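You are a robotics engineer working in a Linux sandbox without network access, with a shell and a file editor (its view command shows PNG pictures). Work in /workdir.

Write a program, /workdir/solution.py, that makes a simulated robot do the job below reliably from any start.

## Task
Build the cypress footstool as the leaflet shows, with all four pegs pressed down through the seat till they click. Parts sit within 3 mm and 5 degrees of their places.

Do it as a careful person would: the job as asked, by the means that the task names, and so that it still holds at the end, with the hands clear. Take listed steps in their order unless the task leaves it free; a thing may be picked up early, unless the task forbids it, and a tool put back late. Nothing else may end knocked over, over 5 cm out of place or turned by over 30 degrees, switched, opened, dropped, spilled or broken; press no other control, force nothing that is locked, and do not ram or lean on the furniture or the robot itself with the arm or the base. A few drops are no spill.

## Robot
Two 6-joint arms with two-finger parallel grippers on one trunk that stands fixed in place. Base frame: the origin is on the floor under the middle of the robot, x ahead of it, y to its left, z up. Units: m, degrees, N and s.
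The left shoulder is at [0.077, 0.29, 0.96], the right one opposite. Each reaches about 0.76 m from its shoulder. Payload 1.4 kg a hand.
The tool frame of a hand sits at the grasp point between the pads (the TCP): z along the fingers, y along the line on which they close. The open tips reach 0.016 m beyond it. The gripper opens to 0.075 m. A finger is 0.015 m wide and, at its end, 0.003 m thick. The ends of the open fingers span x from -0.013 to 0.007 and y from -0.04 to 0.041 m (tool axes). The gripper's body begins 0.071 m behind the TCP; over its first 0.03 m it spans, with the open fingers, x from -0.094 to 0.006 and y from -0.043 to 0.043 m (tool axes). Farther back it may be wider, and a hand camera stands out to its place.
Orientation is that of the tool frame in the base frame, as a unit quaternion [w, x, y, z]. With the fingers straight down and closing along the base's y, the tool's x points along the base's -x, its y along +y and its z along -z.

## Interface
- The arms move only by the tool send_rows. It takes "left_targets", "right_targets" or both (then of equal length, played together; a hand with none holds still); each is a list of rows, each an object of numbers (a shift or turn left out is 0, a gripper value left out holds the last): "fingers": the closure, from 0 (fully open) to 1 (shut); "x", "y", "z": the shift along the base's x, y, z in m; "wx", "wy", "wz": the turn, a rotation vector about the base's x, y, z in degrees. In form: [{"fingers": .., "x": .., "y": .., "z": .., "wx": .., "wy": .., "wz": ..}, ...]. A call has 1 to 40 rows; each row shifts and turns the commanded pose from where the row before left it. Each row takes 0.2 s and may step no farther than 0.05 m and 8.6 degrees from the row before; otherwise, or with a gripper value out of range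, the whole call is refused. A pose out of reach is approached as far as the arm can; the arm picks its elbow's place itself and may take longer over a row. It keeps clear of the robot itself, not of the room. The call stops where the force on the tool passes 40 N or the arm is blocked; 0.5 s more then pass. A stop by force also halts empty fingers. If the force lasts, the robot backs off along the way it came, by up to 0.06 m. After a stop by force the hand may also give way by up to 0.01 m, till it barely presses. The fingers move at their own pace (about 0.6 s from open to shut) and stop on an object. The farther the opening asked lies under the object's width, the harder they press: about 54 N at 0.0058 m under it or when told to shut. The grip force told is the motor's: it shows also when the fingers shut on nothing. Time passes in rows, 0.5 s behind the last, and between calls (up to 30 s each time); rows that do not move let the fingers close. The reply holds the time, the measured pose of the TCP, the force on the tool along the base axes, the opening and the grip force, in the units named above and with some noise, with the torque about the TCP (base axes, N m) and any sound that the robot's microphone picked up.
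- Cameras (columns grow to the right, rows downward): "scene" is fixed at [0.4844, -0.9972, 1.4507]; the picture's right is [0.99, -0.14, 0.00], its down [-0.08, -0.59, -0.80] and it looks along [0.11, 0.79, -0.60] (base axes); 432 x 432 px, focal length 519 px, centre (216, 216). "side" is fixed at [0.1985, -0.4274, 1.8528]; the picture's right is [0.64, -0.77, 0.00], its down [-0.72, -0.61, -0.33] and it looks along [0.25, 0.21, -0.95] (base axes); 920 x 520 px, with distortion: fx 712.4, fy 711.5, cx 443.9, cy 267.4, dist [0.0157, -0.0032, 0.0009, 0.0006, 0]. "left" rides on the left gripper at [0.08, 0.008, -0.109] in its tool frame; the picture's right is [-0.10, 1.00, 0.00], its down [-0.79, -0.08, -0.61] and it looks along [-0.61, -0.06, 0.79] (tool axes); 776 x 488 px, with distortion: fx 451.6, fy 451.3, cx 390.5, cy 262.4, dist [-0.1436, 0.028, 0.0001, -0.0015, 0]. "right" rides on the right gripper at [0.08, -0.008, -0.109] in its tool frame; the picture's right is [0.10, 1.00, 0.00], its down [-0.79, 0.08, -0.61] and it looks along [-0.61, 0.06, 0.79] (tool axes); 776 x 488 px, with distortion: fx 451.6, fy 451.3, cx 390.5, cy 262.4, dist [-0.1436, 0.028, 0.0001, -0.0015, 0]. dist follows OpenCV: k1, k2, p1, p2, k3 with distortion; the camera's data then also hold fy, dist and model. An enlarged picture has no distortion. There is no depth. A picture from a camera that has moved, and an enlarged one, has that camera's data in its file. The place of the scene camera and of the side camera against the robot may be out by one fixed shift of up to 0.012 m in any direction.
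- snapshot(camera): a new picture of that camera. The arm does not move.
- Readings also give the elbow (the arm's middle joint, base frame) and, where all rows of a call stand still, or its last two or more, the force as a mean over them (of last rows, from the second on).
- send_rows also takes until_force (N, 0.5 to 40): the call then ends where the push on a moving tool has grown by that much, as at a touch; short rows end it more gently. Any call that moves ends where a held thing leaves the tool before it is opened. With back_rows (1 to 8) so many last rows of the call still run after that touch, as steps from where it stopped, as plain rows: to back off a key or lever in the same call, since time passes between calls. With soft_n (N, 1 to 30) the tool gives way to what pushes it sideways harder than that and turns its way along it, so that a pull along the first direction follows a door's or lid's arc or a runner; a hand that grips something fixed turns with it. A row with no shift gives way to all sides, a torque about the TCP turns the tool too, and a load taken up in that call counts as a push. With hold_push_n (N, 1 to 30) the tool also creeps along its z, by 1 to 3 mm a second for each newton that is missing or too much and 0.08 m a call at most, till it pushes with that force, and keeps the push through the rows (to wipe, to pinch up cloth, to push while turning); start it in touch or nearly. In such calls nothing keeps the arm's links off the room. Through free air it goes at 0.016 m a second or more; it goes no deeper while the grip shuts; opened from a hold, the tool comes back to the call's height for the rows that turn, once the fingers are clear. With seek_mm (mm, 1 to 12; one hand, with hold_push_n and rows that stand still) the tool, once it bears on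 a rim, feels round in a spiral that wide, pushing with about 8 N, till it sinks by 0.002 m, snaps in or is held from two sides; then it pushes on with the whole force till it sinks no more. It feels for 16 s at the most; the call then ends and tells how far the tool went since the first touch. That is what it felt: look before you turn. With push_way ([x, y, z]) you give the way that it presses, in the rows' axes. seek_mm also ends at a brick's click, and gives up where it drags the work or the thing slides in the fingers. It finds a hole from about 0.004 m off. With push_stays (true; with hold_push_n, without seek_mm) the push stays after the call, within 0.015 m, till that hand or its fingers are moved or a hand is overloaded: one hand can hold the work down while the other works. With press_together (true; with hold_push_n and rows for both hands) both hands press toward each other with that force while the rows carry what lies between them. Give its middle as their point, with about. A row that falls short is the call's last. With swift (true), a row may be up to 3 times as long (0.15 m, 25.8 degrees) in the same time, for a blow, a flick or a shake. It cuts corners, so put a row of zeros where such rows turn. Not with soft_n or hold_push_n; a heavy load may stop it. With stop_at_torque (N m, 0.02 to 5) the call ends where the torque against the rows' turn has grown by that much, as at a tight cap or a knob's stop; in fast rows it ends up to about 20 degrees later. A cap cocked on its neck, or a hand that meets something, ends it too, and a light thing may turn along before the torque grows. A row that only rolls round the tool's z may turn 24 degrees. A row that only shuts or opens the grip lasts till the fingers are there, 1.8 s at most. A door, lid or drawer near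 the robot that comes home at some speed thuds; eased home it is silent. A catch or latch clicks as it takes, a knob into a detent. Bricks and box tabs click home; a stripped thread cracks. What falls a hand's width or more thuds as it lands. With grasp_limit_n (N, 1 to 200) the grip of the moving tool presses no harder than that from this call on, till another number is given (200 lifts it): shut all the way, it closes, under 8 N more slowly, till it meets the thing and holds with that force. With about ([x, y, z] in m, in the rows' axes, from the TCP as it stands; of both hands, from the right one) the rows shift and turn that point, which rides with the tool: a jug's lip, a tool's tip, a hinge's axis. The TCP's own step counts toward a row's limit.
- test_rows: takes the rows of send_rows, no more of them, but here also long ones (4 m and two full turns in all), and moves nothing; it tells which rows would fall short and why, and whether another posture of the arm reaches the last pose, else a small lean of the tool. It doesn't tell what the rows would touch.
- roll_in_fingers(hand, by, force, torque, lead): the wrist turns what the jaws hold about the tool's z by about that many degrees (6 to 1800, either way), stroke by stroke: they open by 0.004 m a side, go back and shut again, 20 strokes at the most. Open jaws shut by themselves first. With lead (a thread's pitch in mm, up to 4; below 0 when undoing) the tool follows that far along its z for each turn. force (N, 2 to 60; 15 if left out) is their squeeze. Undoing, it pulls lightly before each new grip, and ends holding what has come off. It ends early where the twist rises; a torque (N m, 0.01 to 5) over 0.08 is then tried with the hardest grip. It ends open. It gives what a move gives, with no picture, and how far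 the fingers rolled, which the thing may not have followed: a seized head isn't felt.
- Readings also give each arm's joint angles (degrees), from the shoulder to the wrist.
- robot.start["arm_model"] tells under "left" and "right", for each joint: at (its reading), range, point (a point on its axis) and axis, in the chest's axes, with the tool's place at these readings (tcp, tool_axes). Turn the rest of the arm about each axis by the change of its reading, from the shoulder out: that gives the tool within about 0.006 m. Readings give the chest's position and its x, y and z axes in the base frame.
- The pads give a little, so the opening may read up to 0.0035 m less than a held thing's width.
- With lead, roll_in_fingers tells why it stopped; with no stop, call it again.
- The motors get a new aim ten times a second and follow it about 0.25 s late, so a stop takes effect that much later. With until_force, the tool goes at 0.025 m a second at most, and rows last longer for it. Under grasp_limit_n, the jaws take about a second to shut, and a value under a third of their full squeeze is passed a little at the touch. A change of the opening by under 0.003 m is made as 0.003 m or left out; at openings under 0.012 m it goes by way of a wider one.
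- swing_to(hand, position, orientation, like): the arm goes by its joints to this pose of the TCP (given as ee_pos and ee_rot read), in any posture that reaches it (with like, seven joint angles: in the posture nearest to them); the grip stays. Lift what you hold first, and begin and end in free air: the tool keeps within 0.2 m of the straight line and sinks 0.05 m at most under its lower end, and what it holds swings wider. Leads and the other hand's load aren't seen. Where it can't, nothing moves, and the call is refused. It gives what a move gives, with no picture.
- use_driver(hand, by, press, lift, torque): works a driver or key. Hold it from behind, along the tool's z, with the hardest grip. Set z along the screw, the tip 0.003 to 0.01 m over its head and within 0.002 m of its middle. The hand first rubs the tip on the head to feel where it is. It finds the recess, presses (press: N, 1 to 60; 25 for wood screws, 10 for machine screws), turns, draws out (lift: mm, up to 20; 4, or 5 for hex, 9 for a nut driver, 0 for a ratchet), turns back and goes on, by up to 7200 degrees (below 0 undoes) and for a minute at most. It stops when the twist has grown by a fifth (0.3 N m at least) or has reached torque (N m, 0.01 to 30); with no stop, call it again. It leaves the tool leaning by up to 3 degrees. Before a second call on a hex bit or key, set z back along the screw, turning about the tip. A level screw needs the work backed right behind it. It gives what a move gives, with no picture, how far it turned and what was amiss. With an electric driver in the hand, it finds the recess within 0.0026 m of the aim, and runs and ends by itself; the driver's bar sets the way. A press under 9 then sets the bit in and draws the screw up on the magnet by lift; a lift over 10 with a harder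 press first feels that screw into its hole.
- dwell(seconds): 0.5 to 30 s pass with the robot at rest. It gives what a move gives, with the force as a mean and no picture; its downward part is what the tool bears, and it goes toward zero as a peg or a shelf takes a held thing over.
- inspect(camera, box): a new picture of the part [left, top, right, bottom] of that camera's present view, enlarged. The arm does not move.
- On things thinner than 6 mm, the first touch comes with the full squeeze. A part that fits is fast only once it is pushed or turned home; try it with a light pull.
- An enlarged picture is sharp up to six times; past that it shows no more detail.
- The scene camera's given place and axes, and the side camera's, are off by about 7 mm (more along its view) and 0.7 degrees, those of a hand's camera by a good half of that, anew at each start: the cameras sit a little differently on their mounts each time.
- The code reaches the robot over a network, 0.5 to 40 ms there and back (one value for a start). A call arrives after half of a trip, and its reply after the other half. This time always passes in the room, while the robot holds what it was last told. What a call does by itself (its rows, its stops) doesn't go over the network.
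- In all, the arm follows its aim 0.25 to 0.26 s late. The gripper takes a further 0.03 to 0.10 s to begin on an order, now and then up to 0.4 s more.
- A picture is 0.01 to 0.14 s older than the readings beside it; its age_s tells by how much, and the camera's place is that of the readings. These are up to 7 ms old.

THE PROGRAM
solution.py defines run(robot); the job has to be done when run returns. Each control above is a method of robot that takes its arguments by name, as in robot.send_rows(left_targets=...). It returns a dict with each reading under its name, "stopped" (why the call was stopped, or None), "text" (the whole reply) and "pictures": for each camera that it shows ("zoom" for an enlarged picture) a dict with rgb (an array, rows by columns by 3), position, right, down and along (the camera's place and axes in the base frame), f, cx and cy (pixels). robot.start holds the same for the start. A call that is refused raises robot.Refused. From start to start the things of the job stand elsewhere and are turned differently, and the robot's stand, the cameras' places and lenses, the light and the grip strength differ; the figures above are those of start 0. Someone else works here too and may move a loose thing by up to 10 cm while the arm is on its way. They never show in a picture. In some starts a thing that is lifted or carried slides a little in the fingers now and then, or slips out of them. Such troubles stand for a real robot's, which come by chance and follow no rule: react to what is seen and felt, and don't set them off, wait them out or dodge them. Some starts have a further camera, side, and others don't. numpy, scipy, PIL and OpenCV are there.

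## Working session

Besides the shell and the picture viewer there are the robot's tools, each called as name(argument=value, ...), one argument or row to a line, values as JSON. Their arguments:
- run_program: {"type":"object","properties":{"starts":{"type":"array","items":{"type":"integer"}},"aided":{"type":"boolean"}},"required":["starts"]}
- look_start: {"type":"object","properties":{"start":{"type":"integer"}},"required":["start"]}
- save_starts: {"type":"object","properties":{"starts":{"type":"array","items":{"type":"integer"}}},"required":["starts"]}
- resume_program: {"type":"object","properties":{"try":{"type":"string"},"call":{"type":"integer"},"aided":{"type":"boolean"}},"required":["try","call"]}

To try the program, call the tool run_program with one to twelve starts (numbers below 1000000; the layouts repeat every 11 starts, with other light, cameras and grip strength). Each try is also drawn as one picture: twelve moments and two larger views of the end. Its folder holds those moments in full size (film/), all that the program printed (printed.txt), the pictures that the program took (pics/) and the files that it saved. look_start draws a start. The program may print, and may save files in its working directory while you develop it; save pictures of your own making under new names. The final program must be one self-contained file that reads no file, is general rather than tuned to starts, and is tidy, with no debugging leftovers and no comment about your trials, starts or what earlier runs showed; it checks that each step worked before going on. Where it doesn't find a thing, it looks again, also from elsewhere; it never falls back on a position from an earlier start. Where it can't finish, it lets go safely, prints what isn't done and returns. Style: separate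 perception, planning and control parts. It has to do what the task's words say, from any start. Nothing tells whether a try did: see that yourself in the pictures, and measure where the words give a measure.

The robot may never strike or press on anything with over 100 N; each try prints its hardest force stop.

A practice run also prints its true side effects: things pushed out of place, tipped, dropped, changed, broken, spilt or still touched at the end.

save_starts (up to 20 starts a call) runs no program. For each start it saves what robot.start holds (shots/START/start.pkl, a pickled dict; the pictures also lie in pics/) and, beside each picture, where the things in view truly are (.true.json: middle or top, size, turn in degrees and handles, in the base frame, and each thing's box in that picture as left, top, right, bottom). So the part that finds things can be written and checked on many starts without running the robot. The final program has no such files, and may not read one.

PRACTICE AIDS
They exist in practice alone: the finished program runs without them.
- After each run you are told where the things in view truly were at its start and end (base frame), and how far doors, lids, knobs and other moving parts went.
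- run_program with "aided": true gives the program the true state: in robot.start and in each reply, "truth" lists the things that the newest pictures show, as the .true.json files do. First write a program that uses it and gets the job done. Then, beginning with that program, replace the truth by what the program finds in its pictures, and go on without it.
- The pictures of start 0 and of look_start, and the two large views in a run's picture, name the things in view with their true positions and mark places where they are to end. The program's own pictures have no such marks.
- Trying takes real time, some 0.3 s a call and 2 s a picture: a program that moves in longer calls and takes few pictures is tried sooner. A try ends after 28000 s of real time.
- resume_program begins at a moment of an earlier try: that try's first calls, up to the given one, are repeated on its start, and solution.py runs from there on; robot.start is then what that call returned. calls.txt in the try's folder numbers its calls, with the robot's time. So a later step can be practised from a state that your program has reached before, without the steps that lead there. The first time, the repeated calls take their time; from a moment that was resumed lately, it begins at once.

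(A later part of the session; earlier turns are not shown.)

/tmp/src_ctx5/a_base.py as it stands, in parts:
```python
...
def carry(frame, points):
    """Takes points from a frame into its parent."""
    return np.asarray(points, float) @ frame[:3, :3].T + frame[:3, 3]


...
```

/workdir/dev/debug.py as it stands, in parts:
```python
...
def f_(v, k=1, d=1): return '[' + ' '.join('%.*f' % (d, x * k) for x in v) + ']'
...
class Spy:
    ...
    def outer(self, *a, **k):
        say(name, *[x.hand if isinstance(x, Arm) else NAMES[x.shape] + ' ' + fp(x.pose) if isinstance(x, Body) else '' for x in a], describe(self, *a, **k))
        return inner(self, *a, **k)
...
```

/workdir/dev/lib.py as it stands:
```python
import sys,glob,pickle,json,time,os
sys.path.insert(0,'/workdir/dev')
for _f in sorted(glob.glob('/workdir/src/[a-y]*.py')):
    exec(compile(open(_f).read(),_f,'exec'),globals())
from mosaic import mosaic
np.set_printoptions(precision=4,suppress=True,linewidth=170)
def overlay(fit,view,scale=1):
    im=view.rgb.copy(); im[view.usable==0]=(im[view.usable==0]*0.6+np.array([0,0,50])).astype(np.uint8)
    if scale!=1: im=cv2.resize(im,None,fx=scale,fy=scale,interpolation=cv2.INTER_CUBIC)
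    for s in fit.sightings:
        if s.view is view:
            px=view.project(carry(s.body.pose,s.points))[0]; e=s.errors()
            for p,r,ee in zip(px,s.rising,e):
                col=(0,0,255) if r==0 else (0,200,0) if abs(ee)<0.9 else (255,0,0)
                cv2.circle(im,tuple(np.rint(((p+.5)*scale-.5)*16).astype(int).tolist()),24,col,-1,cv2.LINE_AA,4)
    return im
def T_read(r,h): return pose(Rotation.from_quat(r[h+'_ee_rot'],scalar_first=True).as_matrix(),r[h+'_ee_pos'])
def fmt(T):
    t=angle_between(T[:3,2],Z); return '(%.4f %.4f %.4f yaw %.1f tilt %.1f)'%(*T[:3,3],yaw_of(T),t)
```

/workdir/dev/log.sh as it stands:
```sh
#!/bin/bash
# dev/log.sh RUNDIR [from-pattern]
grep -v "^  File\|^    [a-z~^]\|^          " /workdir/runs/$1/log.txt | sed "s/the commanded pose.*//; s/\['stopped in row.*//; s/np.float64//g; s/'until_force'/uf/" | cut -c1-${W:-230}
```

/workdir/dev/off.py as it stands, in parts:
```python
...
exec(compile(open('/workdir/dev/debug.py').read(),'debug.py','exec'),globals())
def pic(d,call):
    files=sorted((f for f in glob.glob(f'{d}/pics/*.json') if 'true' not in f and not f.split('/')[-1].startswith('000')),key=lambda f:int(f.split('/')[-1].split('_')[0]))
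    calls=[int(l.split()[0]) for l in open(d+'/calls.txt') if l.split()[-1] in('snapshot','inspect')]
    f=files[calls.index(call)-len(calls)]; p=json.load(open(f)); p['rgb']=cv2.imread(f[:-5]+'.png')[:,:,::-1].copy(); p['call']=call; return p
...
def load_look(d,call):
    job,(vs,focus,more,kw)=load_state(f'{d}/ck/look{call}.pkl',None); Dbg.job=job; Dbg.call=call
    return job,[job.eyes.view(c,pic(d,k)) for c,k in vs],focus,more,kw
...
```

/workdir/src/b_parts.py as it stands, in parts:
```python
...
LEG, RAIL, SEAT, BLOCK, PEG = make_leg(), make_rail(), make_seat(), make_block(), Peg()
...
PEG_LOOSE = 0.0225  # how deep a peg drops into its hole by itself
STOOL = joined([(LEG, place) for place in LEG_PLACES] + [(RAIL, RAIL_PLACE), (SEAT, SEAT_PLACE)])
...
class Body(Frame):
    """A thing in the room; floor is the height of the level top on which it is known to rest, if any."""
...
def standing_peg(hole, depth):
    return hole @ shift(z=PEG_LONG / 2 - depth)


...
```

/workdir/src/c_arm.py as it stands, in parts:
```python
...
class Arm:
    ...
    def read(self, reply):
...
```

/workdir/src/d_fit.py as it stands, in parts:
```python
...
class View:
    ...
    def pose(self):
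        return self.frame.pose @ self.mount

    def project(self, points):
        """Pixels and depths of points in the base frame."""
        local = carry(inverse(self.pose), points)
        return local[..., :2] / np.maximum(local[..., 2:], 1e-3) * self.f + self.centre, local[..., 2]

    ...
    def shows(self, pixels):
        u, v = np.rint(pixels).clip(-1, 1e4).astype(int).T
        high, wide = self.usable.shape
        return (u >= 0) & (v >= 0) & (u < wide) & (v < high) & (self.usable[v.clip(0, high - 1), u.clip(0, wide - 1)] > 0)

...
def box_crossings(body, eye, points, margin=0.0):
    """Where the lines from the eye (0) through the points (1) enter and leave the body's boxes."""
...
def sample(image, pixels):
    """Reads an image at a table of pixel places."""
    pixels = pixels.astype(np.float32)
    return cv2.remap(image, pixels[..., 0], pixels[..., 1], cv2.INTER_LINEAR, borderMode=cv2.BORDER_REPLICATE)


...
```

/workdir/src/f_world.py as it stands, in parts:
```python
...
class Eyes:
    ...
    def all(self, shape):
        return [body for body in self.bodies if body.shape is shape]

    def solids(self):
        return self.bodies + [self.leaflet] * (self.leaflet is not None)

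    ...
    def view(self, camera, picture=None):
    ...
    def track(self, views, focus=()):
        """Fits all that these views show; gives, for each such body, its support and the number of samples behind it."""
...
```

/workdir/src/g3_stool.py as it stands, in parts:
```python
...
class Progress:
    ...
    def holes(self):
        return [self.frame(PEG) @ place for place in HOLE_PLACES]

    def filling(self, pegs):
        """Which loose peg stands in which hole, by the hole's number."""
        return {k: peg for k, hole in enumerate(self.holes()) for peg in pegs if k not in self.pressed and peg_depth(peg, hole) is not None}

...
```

```bash
cd /workdir/dev && cat > red1.py <<'E'
from off import *
def tint(view, body, solids):
    points = carry(body.pose, np.outer(np.linspace(-0.017, 0.017, 12), Z))
    pixels, depths = view.project(points)
    keep = view.shows(pixels) & (depths > 0.02)
    for other in solids:
        if other is not body and other.shape is not PEG:
            enter, leave = box_crossings(other, view.pose[:3, 3], points, 0.001)
            keep &= ~((enter < leave) & (leave > 0) & (enter < 1)).any(1)
    if keep.sum()<3: return None
    return np.median(sample(view.red, pixels[keep][None]))
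out={}
for d in sorted(glob.glob('/workdir/runs/015_*')):
    text=open(d+'/log.txt').read()
    import re
    cs=[int(m.group(1)) for m in re.finditer(r' look (\d+) (\w+) ',text) if len(m.group(2))>=2]
    rows={}
    for c in sorted(set(cs))[::2]:
        try: job,views,focus,more,kw=load_look(d,c)
        except Exception as e: continue
        if not job.eyes.all(PEG): continue
        if not job.eyes.all(STOOL) and c>12: continue
        sup=job.eyes.track(views,focus,*more,**kw); sol=job.eyes.solids()
        for v in views:
            for p in job.eyes.all(PEG):
                if p in sup and sup[p][0]>0.6 and not any(a.load is p for a in job.arms):
                    t=tint(v,p,sol)
                    if t is not None: rows.setdefault((v.camera.name,'stand' if abs(p.pose[2,2])>0.9 else 'lie'),[]).append(t)
            if job.progress and job.progress.stool:
                fill=job.progress.filling(job.eyes.all(PEG))
                for k,h in enumerate(job.progress.holes()):
                    if k not in fill and not any(a.load for a in job.arms):
                        t=tint(v,Body(PEG,standing_peg(h,PEG_LOOSE)),sol)
                        if t is not None: rows.setdefault((v.camera.name,'home' if k in job.progress.pressed else 'empty'),[]).append(t)
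    print(d[-7:])
    for kind in ('lie','stand','empty','home'):
        print('  ',kind,*['%s %s'%(k[0][:2],f_(np.percentile(x,[0,50,100]),1,0)) for k,x in sorted(rows.items()) if k[1]==kind])
E
time python red1.py
```

```text
 look 6 iclr 2.2s  tool
 look 191 iclr 1.2s B 0.99/156 P 0.92/44 P 0.92/66 P 0.93/46 S 0.95/922 P 0.98/13 tool
 look 221 rli 1.2s S 0.97/704 P 0.95/38 d[0.1 0.8 -1.7] 10.4 tool l[0.6 0.4 -0.1] 0.1 s[1 1 1] r[0.8 0.2 0.1] 0.2 s[2 3 3]
 look 275 ric 1.1s P 0.95/40 d[0.0 0.6 -1.9] 2.0 S 0.94/450 d[0.4 1.2 0.0] 0.1 tool r[1.5 1.4 0.3] 0.3 s[2 3 2]
 look 309 lrc 1.9s P* 1.00/39 d[6.7 2.6 -3.9] 0.5 S 0.94/536 tool l[6.6 2.7 -2.4] 1.4 s[5 3 6] r[-0.3 -0.1 -0.5] 0.2 s[1 0 0]
 look 328 lir 1.5s P 0.90/51 d[-0.7 0.4 -1.7] 3.3 S 0.93/611 tool l[0.4 -0.9 -1.5] 0.5 s[4 3 5]
 look 369 rc 0.8s P* 1.00/27 d[-0.9 2.1 -1.9] 1.7 S 0.96/393 d[0.4 -0.1 0.1] 0.2 tool r[-1.0 2.0 0.1] 0.4 s[2 4 4]
 look 383 rci 1.3s P* 0.91/34 S 0.95/452 d[1.0 -0.1 -0.0] 0.7 tool
 look 399 rci 1.3s P* 0.79/34 S 0.95/453 d[0.8 0.2 0.0] 0.5 tool r[-0.1 0.1 -0.5] 0.1 s[2 3 3]
 look 412 ric 1.3s P 0.93/51 d[-0.4 0.7 -1.6] 6.1 S 0.95/481 d[0.1 -0.4 0.0] 0.0 tool r[0.5 -0.6 -0.9] 0.3 s[2 3 3]
start22
   lie le [84 101 128] ri [92 120 128] sc [112 127 142] si [107 124 136]
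   stand le [91 110 129] ri [120 130 132] sc [139 139 139] si [117 132 138]
   empty le [7 14 47] ri [12 16 97] sc [21 26 29] si [56 66 82]
   home le [12 12 12] ri [15 31 100] si [127 139 151]
 look 6 iclr 2.0s  tool
 look 242 ri 1.2s P* 1.00/17 d[0.9 0.0 -3.2] 0.5 S 0.93/337 tool r[1.3 1.4 0.7] 0.3 s[3 3 3]
 look 253 ri 0.5s P 0.99/34 d[-1.0 -0.5 -1.5] 2.2 S 0.90/298 tool r[0.6 1.2 0.3] 0.3 s[2 2 3]
 look 287 lci 1.6s P* 0.81/31 d[0.2 -0.5 -4.9] 1.7 S 0.88/577 d[-1.0 -0.5 0.0] 0.1 tool l[0.1 -0.9 -2.9] 0.8 s[3 4 4]
 look 300 lic 1.1s P 0.92/52 d[0.2 0.4 -1.1] 5.7 S 0.88/605 d[0.4 -0.2 0.0] 0.1 tool l[0.3 0.5 -1.7] 0.4 s[2 3 3]
 look 336 lcr 1.7s P* 0.97/39 d[2.2 1.6 -1.3] 1.1 S 0.97/533 d[-0.5 -0.3 0.1] 0.1 tool l[1.9 0.0 -1.0] 0.8 s[4 4 5] r[0.4 0.3 -1.1] 0.2 s[1 0 0]
 look 348 lic 1.4s P 0.97/52 d[0.1 0.7 -0.6] 2.4 S 0.92/541 tool l[0.1 -1.8 -0.0] 0.3 s[3 3 4]
 look 386 il 0.4s B 0.80/86 P 0.95/5 S 0.95/412 tool l[-0.7 -0.2 -0.3] 0.2 s[2 2 2]
 look 407 rli 1.6s P* 0.93/43 d[0.3 -0.4 0.2] 0.6 S 0.89/710 tool r[0.2 -0.5 0.6] 0.1 s[1 1 2]
start23
   lie le [99 137 156] ri [95 140 146] sc [103 158 166] si [113 123 127]
   stand le [106 127 147] ri [127 127 127] sc [150 154 159] si [92 141 143]
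   empty le [65 65 65] ri [57 57 57]
   home le [40 50 106] si [81 89 97]
 look 6 iclr 2.0s  tool
 look 169 ir 0.8s B 0.99/121 P 1.00/31 P 0.98/15 P 1.00/10 P 1.00/12 S 0.97/488 tool r[-0.4 -0.4 1.9] 0.4 s[3 2 3]
 look 191 lrc 1.3s P* 0.96/54 d[-1.6 -0.7 -0.8] 0.4 S 0.97/502 tool l[-1.6 -0.8 -0.6] 0.3 s[2 2 3]
 look 203 lri 0.9s P 0.98/51 d[0.7 1.4 -0.6] 4.2 S 0.97/580 d[0.2 0.3 -0.1] 0.1 tool l[1.0 -0.5 -0.4] 0.3 s[3 2 4]
 look 241 ri 1.0s P* 0.86/20 d[1.3 -0.5 -2.0] 1.2 S 0.94/456 d[0.4 0.1 -0.0] 0.1 tool r[1.2 0.2 0.7] 0.8 s[3 3 3]
 look 254 ri 0.6s P 0.96/34 d[-0.8 -0.3 -1.6] 2.8 S 0.95/449 tool r[0.7 -0.1 0.3] 0.3 s[2 2 2]
 look 296 il 1.2s B 1.00/47 P 1.00/12 P 0.93/24 S 0.89/381 tool l[1.1 -0.6 -0.1] 0.7 s[2 2 3]
 look 320 rli 1.8s P* 0.90/38 d[-0.3 0.0 0.7] 1.0 S 0.97/761 tool r[-0.3 0.3 0.7] 0.2 s[2 2 2]
 look 347 ir 0.7s B 0.99/98 P 1.00/11 S 0.91/560 d[-0.1 0.8 0.0] 0.0 tool r[0.6 -1.1 1.0] 0.5 s[3 2 3]
 look 385 rc 0.7s P* 0.85/26 d[0.1 1.2 -3.4] 1.2 S 0.98/417 tool r[-0.3 1.6 -1.4] 0.2 s[3 4 4]
 look 398 rci 1.1s P 0.99/42 d[0.5 1.1 -0.8] 5.1 S 0.97/612 tool r[0.2 1.4 -1.1] 0.3 s[2 3 3]
start25
   lie le [83 106 138] ri [106 112 131] sc [109 114 117] si [81 90 100]
   stand le [113 113 113] ri [122 127 144] sc [136 136 136] si [98 108 113]
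   empty le [15 23 57] ri [15 18 49] si [20 40 60]
   home le [25 25 26] ri [15 20 25] si [38 45 81]
 look 6 iclr 1.9s  tool
 look 233 il 0.8s B 1.00/51 P 1.00/16 P 0.81/29 P 0.88/29 P 0.89/28 S 0.87/335 tool l[-0.8 0.9 -0.3] 0.3 s[2 2 3]
 look 252 rli 1.7s P* 0.78/46 d[-0.1 1.5 -0.2] 0.1 S 0.97/548 d[-0.1 0.4 0.0] 0.0 tool r[-0.0 1.4 0.1] 0.1 s[1 2 2]
 look 270 ril 1.1s P 0.98/50 d[-0.1 -0.2 -1.3] 5.3 S 0.96/599 d[-0.5 0.6 0.0] 0.0 tool r[0.4 1.3 -0.3] 0.3 s[2 3 3]
 look 302 rcl 2.2s P* 0.61/33 d[-3.5 3.7 -3.3] 2.7 S 0.90/624 d[-1.0 0.7 0.0] 0.2 tool r[-1.7 2.4 -2.0] 0.5 s[3 4 4]
 look 318 rcl 2.0s P* 0.56/27 d[1.0 -1.2 -0.8] 1.2 S 0.87/531 tool r[1.1 -1.3 -0.3] 0.4 s[2 3 3]
 look 337 rcl 2.3s P* 0.68/37 d[-0.4 0.8 -0.2] 0.6 S 0.86/556 tool r[-0.4 0.6 -0.5] 0.1 s[1 1 1]
 look 371 rcl 3.6s P* 0.94/33 d[-1.8 3.4 -4.1] 3.7 S 0.85/564 d[-0.6 0.8 0.1] 0.1 tool l[1.7 -0.9 -2.3] 0.4 s[2 3 3] r[-1.1 2.9 -0.8] 0.4 s[3 4 5]
 look 386 rlc 0.8s P 0.97/50 d[1.4 -0.2 -0.8] 13.0 S 0.89/578 d[0.2 -0.4 -0.0] 0.0 tool l[-0.3 -0.5 0.1] 0.0 s[0 1 1] r[0.7 -0.6 -1.6] 0.2 s[2 3 4]
 look 409 iclr 1.8s B 0.98/273 P 0.96/67 P 0.91/31 P 0.81/15 S 0.94/605 tool l[-0.5 -0.2 1.1] 0.4 s[3 2 3] r[-0.4 2.1 -0.1] 0.4 s[3 2 3]
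 look 442 rc 0.7s P* 0.92/24 d[-0.4 2.8 -3.0] 1.4 S 0.95/372 d[0.3 0.1 0.0] 0.3 tool r[-0.4 2.5 -0.8] 0.5 s[3 4 4]
 look 455 rc 0.6s P 0.98/34 d[0.0 0.6 -0.9] 3.3 S 0.95/390 d[-0.1 0.3 0.0] 0.0 tool r[0.6 0.4 -0.7] 0.4 s[2 3 3]
 look 493 il 0.5s B 1.00/66 P 1.00/16 d[0.4 -0.7 0.0] 0.6 S 0.88/333 tool l[-0.6 0.4 -0.1] 0.3 s[2 2 3]
 look 510 rli 1.8s P* 0.76/38 d[-0.5 1.0 -0.7] 1.5 S 0.92/503 tool r[-0.4 1.2 0.1] 0.2 s[1 2 2]
start26
   lie le [78 137 152] ri [92 120 130] sc [67 91 108] si [87 109 126]
   stand le [138 143 148] ri [117 129 135] sc [129 131 132] si [136 136 136]
   empty le [6 24 62] ri [0 9 106] sc [1 2 3] si [54 56 65]
   home le [5 9 60] ri [0 4 50] sc [0 2 4] si [98 101 113]
 look 6 iclr 1.8s  tool
 look 215 rlc 1.6s P* 1.00/44 d[-0.3 3.2 -0.3] 0.3 S 0.94/596 d[0.3 0.2 0.0] 0.1 tool l[-1.3 -0.8 -0.9] 0.2 s[1 1 1] r[-0.6 3.1 0.4] 0.2 s[3 4 4]
 look 228 ril 1.0s P 0.95/49 d[-0.1 1.1 -2.3] 3.9 S 0.97/559 d[0.3 0.2 0.0] 0.1 tool r[0.4 1.6 0.1] 0.3 s[2 3 3]
 look 267 iclr 1.3s B 0.90/292 P 0.96/45 P 0.91/61 S 0.90/739 P 0.75/13 tool
 look 295 iclr 1.8s B 0.89/290 P 0.98/45 P 0.92/61 S 0.89/727 tool l[1.6 -0.1 1.0] 0.4 s[3 2 3] r[-0.1 1.4 0.1] 0.4 s[3 2 3]
 look 343 iclr 1.7s B 0.88/290 P 0.98/45 P 0.89/62 S 0.89/725 tool l[0.8 -1.0 0.7] 0.3 s[3 3 3] r[0.2 1.6 -0.3] 0.4 s[3 2 3]
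start27
   lie le [85 106 129] ri [124 125 136] sc [93 99 100] si [97 107 111]
   stand le [136 136 136] ri [127 127 127] sc [34 34 34] si [7 64 122]
   empty le [24 26 28] ri [24 28 75] sc [29 37 45] si [0 11 35]
   home ri [25 26 26] sc [32 33 33] si [80 80 82]
 look 7 iclr 2.4s  tool
 look 122 ir 0.7s B 0.96/91 P 0.88/19 P 0.70/10 P 1.00/9 P 0.82/21 S 0.91/418 tool
 look 160 lr 1.0s P* 0.96/27 d[4.3 1.4 0.7] 0.8 S 0.97/444 d[-0.1 0.5 -0.0] 0.1 tool l[4.3 2.3 -0.0] 0.5 s[3 4 5] r[0.2 1.0 -1.8] 0.4 s[2 2 3]
 look 173 lri 1.5s P 0.99/49 d[0.8 0.4 -0.2] 10.6 S 0.95/739 d[0.1 -0.4 0.1] 0.0 tool l[0.8 -1.2 -0.2] 0.3 s[3 3 4]
 look 210 iclr 1.1s B 0.91/307 P 0.93/52 P 0.85/42 S 0.96/651 P 0.87/57 tool
 look 231 ir 1.1s B 0.93/61 P 0.80/26 S 0.92/487 P 0.93/25 tool
 look 267 lrc 1.5s S 0.90/861 d[-0.1 0.4 0.1] 0.1 p 0.67/30 P* 0.95/41 d[2.7 1.6 -1.9] 2.1 tool l[2.3 1.1 -1.5] 1.1 s[3 4 4] r[-0.2 0.2 -1.0] 0.2 s[2 2 3]
 look 282 lri 1.2s S 0.94/754 P 1.00/48 d[0.7 0.1 -1.1] 5.2 tool l[2.7 0.9 -1.9] 0.4 s[2 3 3]
 look 322 iclr 1.2s B 0.91/298 P 0.99/57 S 0.93/651 P 0.98/52 tool
 look 360 rli 1.5s P* 0.87/39 d[1.5 3.7 0.0] 1.4 S 0.97/764 tool l[0.3 0.7 -0.9] 0.2 s[1 1 1] r[1.5 3.1 0.8] 0.3 s[3 3 4]
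 look 372 rli 1.2s P 0.97/50 d[-0.8 0.5 -1.0] 6.2 S 0.97/740 tool r[1.5 1.2 0.6] 0.2 s[2 3 3]
 look 413 il 0.5s B 0.99/38 S 0.87/292 d[0.2 0.5 0.0] 0.1 P 1.00/10 tool l[1.3 -0.6 -0.5] 1.0 s[2 3 3]
 look 432 rli 1.8s S 0.97/694 P* 0.83/40 d[-0.1 0.3 -0.2] 1.7 tool r[-0.1 0.7 0.9] 0.1 s[1 2 2]
start28
   lie le [78 108 138] ri [100 129 144] sc [66 83 116] si [81 95 127]
   stand le [65 125 131] ri [112 129 133] si [107 109 119]
   empty le [3 46 60] ri [0 7 50] sc [0 2 8] si [28 46 69]
   home le [0 11 25] ri [10 17 23] sc [1 1 3] si [56 74 111]
 look 6 iclr 2.1s  tool
 look 172 lrc 1.3s P* 0.98/42 d[1.4 -0.1 -2.5] 2.6 S 0.94/542 d[0.9 -0.6 -0.0] 0.3 tool l[1.2 0.0 -0.7] 0.9 s[4 3 5]
 look 181 lcr 1.2s P* 0.98/52 d[-0.3 -0.3 0.7] 0.1 S 0.94/518 tool l[-0.3 -0.4 0.4] 0.1 s[1 1 1]
 look 211 il 0.9s B 0.89/145 P 1.00/33 P 1.00/27 P 0.78/30 S 0.90/75 tool l[1.9 -1.7 2.0] 1.3 s[3 3 3]
 look 255 ri 0.6s P 1.00/35 d[-1.6 0.4 3.1] 3.0 S 0.83/393 tool r[0.3 0.4 -0.6] 0.5 s[2 3 2]
 look 280 iclr 1.5s B 0.90/254 P 1.00/63 P 0.89/28 S 0.88/632 P 1.00/9 tool l[2.6 -1.1 0.4] 0.8 s[3 3 3] r[-0.5 0.1 0.8] 0.4 s[3 2 3]
 look 303 iclr 1.6s B 0.90/254 P 0.98/63 P 0.88/25 S 0.89/634 P 1.00/6 tool l[2.9 -0.6 -0.3] 0.8 s[3 3 3] r[-0.5 0.4 0.7] 0.3 s[3 2 3]
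 look 334 li 0.9s P* 1.00/21 d[2.0 -3.8 -0.5] 0.9 tool l[2.1 -3.4 0.9] 0.3 s[4 4 4]
 look 354 rl 0.9s P* 1.00/27 d[1.1 3.3 -1.2] 0.4 S 0.96/599 tool r[0.4 1.7 -0.4] 0.3 s[3 3 4]
 look 366 ril 1.2s P 0.97/48 d[-0.1 -0.2 -2.0] 4.1 S 0.94/772 tool r[0.4 0.1 -0.4] 0.2 s[2 3 3]
 look 400 li 0.9s P* 1.00/12 d[-1.2 1.9 -2.3] 0.2 tool l[-2.0 2.7 -0.2] 0.2 s[4 4 5]
 look 422 rc 0.8s S 0.99/369 d[0.2 -0.2 0.0] 0.1 P* 1.00/21 d[-2.2 4.1 -5.1] 2.5 tool r[-1.1 2.9 -0.2] 0.4 s[3 4 4]
 look 436 rc 0.7s S 0.99/336 d[0.2 0.2 0.0] 0.1 P* 0.78/27 d[0.1 -0.1 -1.1] 0.3 tool
start29
   lie le [81 103 124] ri [65 97 114] sc [83 116 117] si [81 100 113]
   stand le [125 125 125] ri [103 110 115] sc [124 125 125] si [70 104 115]
   empty le [11 11 11] ri [0 0 13] sc [14 15 15] si [27 58 79]
   home le [19 25 31] ri [39 39 39] si [67 68 98]
 look 6 iclr 3.5s  tool
 look 164 il 0.7s B 1.00/52 P 1.00/12 P 0.97/38 P 1.00/13 P 1.00/12 S 0.94/390 tool l[0.7 0.8 -1.7] 0.1 s[2 2 3]
 look 185 rli 1.3s P* 0.94/32 d[0.7 -0.3 0.1] 0.1 S 0.85/912 tool r[0.7 -0.4 0.2] 0.2 s[1 2 2]
 look 214 il 1.2s B 1.00/52 P 1.00/12 P 1.00/13 P 1.00/12 S 0.92/329 tool l[0.2 -0.8 -0.0] 0.3 s[2 2 2]
 look 234 ril 2.0s P* 0.86/42 d[-0.1 1.0 0.6] 0.4 S 0.96/701 tool r[0.0 1.1 0.5] 0.1 s[1 2 2]
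 look 263 ir 1.3s B 0.97/120 P 1.00/28 P 0.83/25 S 0.96/488 tool r[-0.6 1.1 -0.2] 0.4 s[3 2 3]
 look 282 lrc 1.1s P* 1.00/37 d[-0.6 -0.1 -0.5] 0.4 S 0.97/403 d[0.5 0.4 -0.1] 0.1 tool l[-0.6 -0.2 -0.1] 0.2 s[2 2 3]
 look 311 ir 0.7s B 0.98/103 P 0.80/20 S 0.93/529 d[0.3 -0.7 0.0] 0.1 tool
 look 342 ri 0.9s P* 0.81/27 d[-0.2 1.0 -2.9] 1.7 S 0.89/446 d[0.2 0.3 0.0] 0.1 tool r[0.1 2.1 2.0] 0.4 s[3 3 3]
 look 353 ri 0.5s P 1.00/35 d[-0.7 -0.9 -1.3] 2.9 S 0.93/395 tool r[1.4 1.2 1.0] 0.3 s[2 3 2]
start31
   lie le [87 116 129] ri [95 117 131] sc [80 91 111] si [84 94 111]
   stand ri [127 127 127] si [128 128 128]
   empty le [10 24 41] ri [20 22 23] si [17 35 44]
   home le [31 31 31] ri [20 23 92] si [31 57 73]
real	2m36.115s
user	2m28.955s
sys	0m3.007s
```

```bash
cd /workdir && sed -i 's/^def pic(d,call):/if not os.environ.get("SAY"): say=lambda *a: None\ndef pic(d,call):/' dev/off.py && W=170 dev/log.sh 015_start29 | sed -n '226,325p' | grep -v "^park\|^withdraw"
```

```text
!! TROUBLE at 224 the peg slipped out of the fingers < fit_in bring approach travel follow send
== step at call 224 250s 13:06:46
survey 
   225 253s l n8 cmd[37.9 -77.7 -3.9] 42.8d got[38.3 -77.6 -3.8] F[0 0 1] w74.7 g0    
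   226 255s r n10 cmd[-137.0 -189.6 23.5] 61.6d got[-135.6 -189.0 23.8] F[-1 0 -0] w75.0 g0    
 look 230 iclr 0.7s B 0.92/279 P 1.00/65 P 0.87/17 S 0.85/763 tool r[-0.1 0.7 -0.7] 0.4 s[3 2 3]
 look 230 iclr 0.4s B 0.92/279 P 1.00/65 P 0.80/17 S 0.85/764 P 1.00/6 tool
= site [380.6 -199.7 740.0] y90.7 t0.0 built 4  {3} 
   231 259s l n8 cmd[-38.9 79.2 3.7] 43.1d got[-38.0 79.5 3.9] F[-0 -1 -2] w74.7 g0    
take right peg [506.1 -76.3 746.0] y99.4 t90.0  
   232 264s r n20 cmd[286.7 202.0 -137.8] 91.4d got[285.1 201.0 -137.5] F[1 -0 1] w31.6 g0    
 look 233 r 0.3s P 0.95/38 d[-0.6 0.6 0.0] 0.2 tool r[2.8 -0.2 -0.5] 0.4 s[4 5 5]
   234 267s r n11 cmd[10.1 -25.8 -68.0] 30.2d got[9.3 -25.9 -68.7] F[3 -0 -0] w31.6 g0    
 look 235 r 0.5s P 0.76/33 d[-0.4 0.9 -0.0] 0.3 s 0.69/138 tool r[1.0 1.4 -3.3] 0.4 s[3 4 4]
   236 269s r n1 cmd[0.6 -0.6 -1.6] 0.3d got[1.3 -0.2 -1.0] F[-3 -1 0] w31.6 g0    
   237 270s r n4 cmd[-14.7 31.0 -29.3] 0.4d got[-15.0 29.8 -31.6] F[-1 -1 0] w31.6 g0    
   238 271s r n1 cmd[0.4 0.9 0.5] 0.1d got[0.4 0.7 1.0] F[-0 0 -1] w31.6 g0    
 look 239 r 0.2s  tool r[1.2 -1.4 -1.0] 0.2 s[3 3 4]
   240 272s r n1 cmd[-0.9 2.3 -2.2] 0.2d got[-1.4 2.1 -2.1] F[-2 0 1] w31.6 g0    
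   241 274s r n8 cmd[-0.1 -0.0 -8.0] 0.0d got[1.1 1.0 -1.4] F[-2 -1 -0] w31.6 g0 {uf: 8} STOP in row 8 (right hand): touch  
   242 275s r n1 cmd[0.0 0.0 0.0] 0.0d got[0.1 -0.2 0.0] F[-1 0 -0] w10.2 g59    
   243 276s r n2 cmd[0.2 0.0 24.9] 0.0d got[-0.3 0.2 22.3] F[-0 0 -0] w10.2 g59    
fit_in right   
   244 285s r n40 cmd[-146.1 -150.6 177.9] 151.0d got[-145.9 -150.5 179.1] F[1 -2 -1] w10.2 g59    
   245 288s r n12 cmd[-46.9 -51.8 -10.3] 70.4d got[-46.9 -51.6 -9.6] F[0 1 1] w10.2 g58    
 look 246 r 0.6s P* 1.00/10 d[-1.6 2.6 1.0] 2.3 S 0.78/235 tool r[-1.7 2.6 0.4] 0.5 s[3 3 3]
   247 290s r n2 cmd[2.8 -5.7 -17.4] 2.1d got[2.4 -5.8 -17.1] F[0 0 0] w10.2 g58    
 look 248 r 0.4s P* 1.00/10 d[-0.2 0.9 -0.7] 1.6 S 0.73/209 tool r[-0.4 0.5 -0.4] 0.1 s[2 2 2]
   249 291s r n1 cmd[0.9 -0.2 -0.1] 1.4d got[0.5 0.0 -0.9] F[-1 0 -0] w10.2 g59    
   250 292s r n5 cmd[-0.1 0.1 -9.3] 0.0d got[-0.2 0.4 -8.1] F[-0 -0 0] w10.2 g59 {uf: 8}   
   251 294s r n6 cmd[-0.0 0.0 -5.2] 0.0d got[-0.3 -0.2 -6.3] F[-0 0 1] w10.2 g59 {uf: 8}   
let_go right 
   252 295s r n1 cmd[0.0 0.0 0.0] 0.0d got[0.6 -0.1 -0.7] F[-0 1 0] w32.2 g0    
   253 296s r n4 cmd[-17.5 -31.0 32.5] 0.3d got[-17.6 -31.0 33.1] F[0 0 0] w32.2 g0    
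 look 255 ri 0.5s P 1.00/35 d[-1.6 0.4 3.1] 3.0 S 0.83/393 tool r[0.3 0.4 -0.6] 0.5 s[2 3 2]
== step at call 255 296s 13:08:32
= site [380.5 -199.9 740.0] y90.8 t0.0 built 4 {1: 19.4} {3} 
   256 301s l n12 cmd[15.2 -162.4 -6.5] 77.3d got[16.0 -162.5 -6.6] F[1 1 1] w74.7 g0    
press   stool [380.5 -199.9 740.0] y-89.2 t0.0 
   257 305s r n19 cmd[28.4 40.0 -5.2] 113.1d got[28.1 39.6 -5.7] F[-0 -0 -0] w0.0 g41    
 look 258 r 0.3s S 0.89/321 tool r[-0.3 1.2 0.7] 0.3 s[3 3 3]
   259 307s r n2 cmd[0.5 0.5 -15.3] 0.5d got[0.1 1.3 -14.3] F[0 0 1] w0.0 g42    
 look 260 r 0.3s S 0.88/323 tool
   261 308s r n1 cmd[0.5 -0.6 -2.9] 0.3d got[0.5 -1.1 -1.7] F[-0 0 1] w0.0 g42    
   262 309s r n4 cmd[-0.2 -0.3 -1.7] 0.2d got[0.0 -0.4 -0.3] F[0 -0 5] w0.0 g41    
   263 310s r n4 cmd[-0.2 -0.3 -1.9] 0.2d got[-0.6 0.4 -0.7] F[0 0 12] w0.0 g42    
   264 312s r n4 cmd[-0.3 -0.3 -2.4] 0.2d got[-0.3 -0.1 -0.8] F[1 0 19] w0.0 g42    
   265 313s r n4 cmd[-0.3 -0.3 -2.4] 0.2d got[-0.4 0.2 -0.8] F[-0 -0 25] w0.0 g42    
   266 314s r n4 cmd[-0.3 -0.3 -2.4] 0.2d got[-1.7 -0.4 -1.8] F[1 -1 26] w0.0 g42    
   267 316s r n4 cmd[-0.4 -0.3 -3.4] 0.2d got[-0.9 0.1 -2.3] F[0 -1 30] w0.0 g42    
   268 317s r n4 cmd[-0.4 -0.3 -3.9] 0.2d got[-0.4 0.9 -0.8] F[0 -0 38] w0.0 g41    
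   269 319s r n6 cmd[2.0 2.0 10.8] 1.5d got[2.4 0.0 5.3] F[0 -1 22] w0.0 g41    
   270 320s r n2 cmd[2.1 -0.1 16.0] 0.5d got[4.3 -0.5 9.2] F[-2 -0 -1] w0.0 g42    
 look 273 rcl 1.3s P 1.00/38 d[-0.0 -0.0 1.6] 13.0 S 0.85/794 d[-0.2 -0.4 -0.0] 0.3 tool l[0.3 0.9 -0.0] 0.5 s[2 2 3] r[0.3 0.6 0.3] 0.2 s[2 2 2]
!! TROUBLE at 273 a peg did not click < press
== step at call 273 320s 13:09:36
   274 323s r n3 cmd[0.6 0.0 40.0] 0.0d got[0.6 0.4 38.2] F[0 -0 -1] w0.0 g41    
survey 
   275 324s l n6 cmd[44.2 168.4 4.8] 27.8d got[44.3 167.6 4.0] F[-0 -0 -1] w74.7 g0    
   276 326s r n7 cmd[-106.8 -12.3 26.4] 39.5d got[-105.7 -12.8 27.9] F[1 1 0] w75.0 g0    
 look 280 iclr 1.2s B 0.90/254 P 1.00/63 P 0.89/28 S 0.88/632 P 1.00/9 tool l[2.6 -1.1 0.4] 0.8 s[3 3 3] r[-0.5 0.1 0.8] 0.4 s[3 2 3]
= site [380.4 -199.8 740.0] y90.5 t0.0 built 4 {1: 18.9} {3} 
   281 330s l n6 cmd[-46.7 -166.8 -4.5] 26.9d got[-46.9 -166.3 -3.5] F[0 1 1] w74.7 g0    
press   stool [380.4 -199.8 740.0] y-89.5 t0.0 
   282 332s r n5 cmd[104.3 15.3 -60.3] 14.0d got[103.3 15.5 -60.5] F[0 -1 -1] w0.0 g46    
 look 283 r 1.0s S 0.75/456 tool r[0.2 0.4 -0.5] 0.4 s[3 3 3]
   284 334s r n1 cmd[0.9 -0.4 -11.5] 0.3d got[1.1 -0.2 -10.9] F[0 0 0] w0.0 g45    
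 look 285 r 0.9s S 0.75/467 tool r[0.1 0.4 0.3] 0.2 s[1 1 1]
   286 335s r n1 cmd[-0.4 -0.5 -2.9] 0.3d got[-0.5 -0.6 -2.1] F[-1 -1 2] w0.0 g45    
   287 337s r n4 cmd[-0.4 0.3 -1.7] 0.3d got[-0.9 -0.2 -0.8] F[2 0 9] w0.0 g45    
   288 338s r n4 cmd[-0.4 0.4 -2.5] 0.3d got[-0.1 -0.3 -0.5] F[-1 0 11] w0.0 g45    
   289 339s r n4 cmd[-0.4 0.3 -2.1] 0.3d got[-0.5 -0.5 -0.2] F[0 0 18] w0.0 g45    
   290 341s r n4 cmd[-0.4 0.4 -1.9] 0.3d got[-0.5 -1.0 -0.9] F[0 -1 23] w0.0 g46    
   291 342s r n4 cmd[-0.5 0.3 -2.5] 0.3d got[-0.7 -0.5 -1.3] F[0 -1 25] w0.0 g45    
   292 343s r n4 cmd[-0.5 0.3 -2.8] 0.2d got[-1.3 -0.1 -2.2] F[1 0 27] w0.0 g45    
   293 345s r n6 cmd[2.5 -2.0 7.8] 1.5d got[2.5 0.1 4.1] F[1 -0 18] w0.0 g45    
   294 346s r n2 cmd[1.9 2.7 16.1] 1.6d got[3.6 5.3 10.5] F[-1 0 -0] w0.0 g46    
 look 296 rc 0.6s P 1.00/36 d[0.8 0.4 -3.2] 13.6 S 0.75/653 d[-0.5 -0.3 0.0] 0.1 tool r[-0.4 0.6 -0.1] 0.2 s[2 2 2]
!! TROUBLE at 296 a peg did not click < press
== step at call 296 346s 13:10:44
   297 348s r n3 cmd[0.6 0.1 40.0] 0.0d got[-0.2 0.1 39.5] F[-0 0 -1] w0.0 g46    
survey 
   298 350s l n6 cmd[45.3 168.5 4.2] 26.6d got[46.2 168.1 4.1] F[-1 -1 -1] w74.7 g0    
   299 351s r n5 cmd[-107.0 -16.9 24.3] 13.4d got[-105.9 -16.7 25.3] F[0 0 1] w75.0 g0    
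 look 303 iclr 0.8s B 0.90/254 P 0.98/63 P 0.88/25 S 0.89/634 P 1.00/6 tool l[2.9 -0.6 -0.3] 0.8 s[3 3 3] r[-0.5 0.4 0.7] 0.3 s[3 2 3]
```

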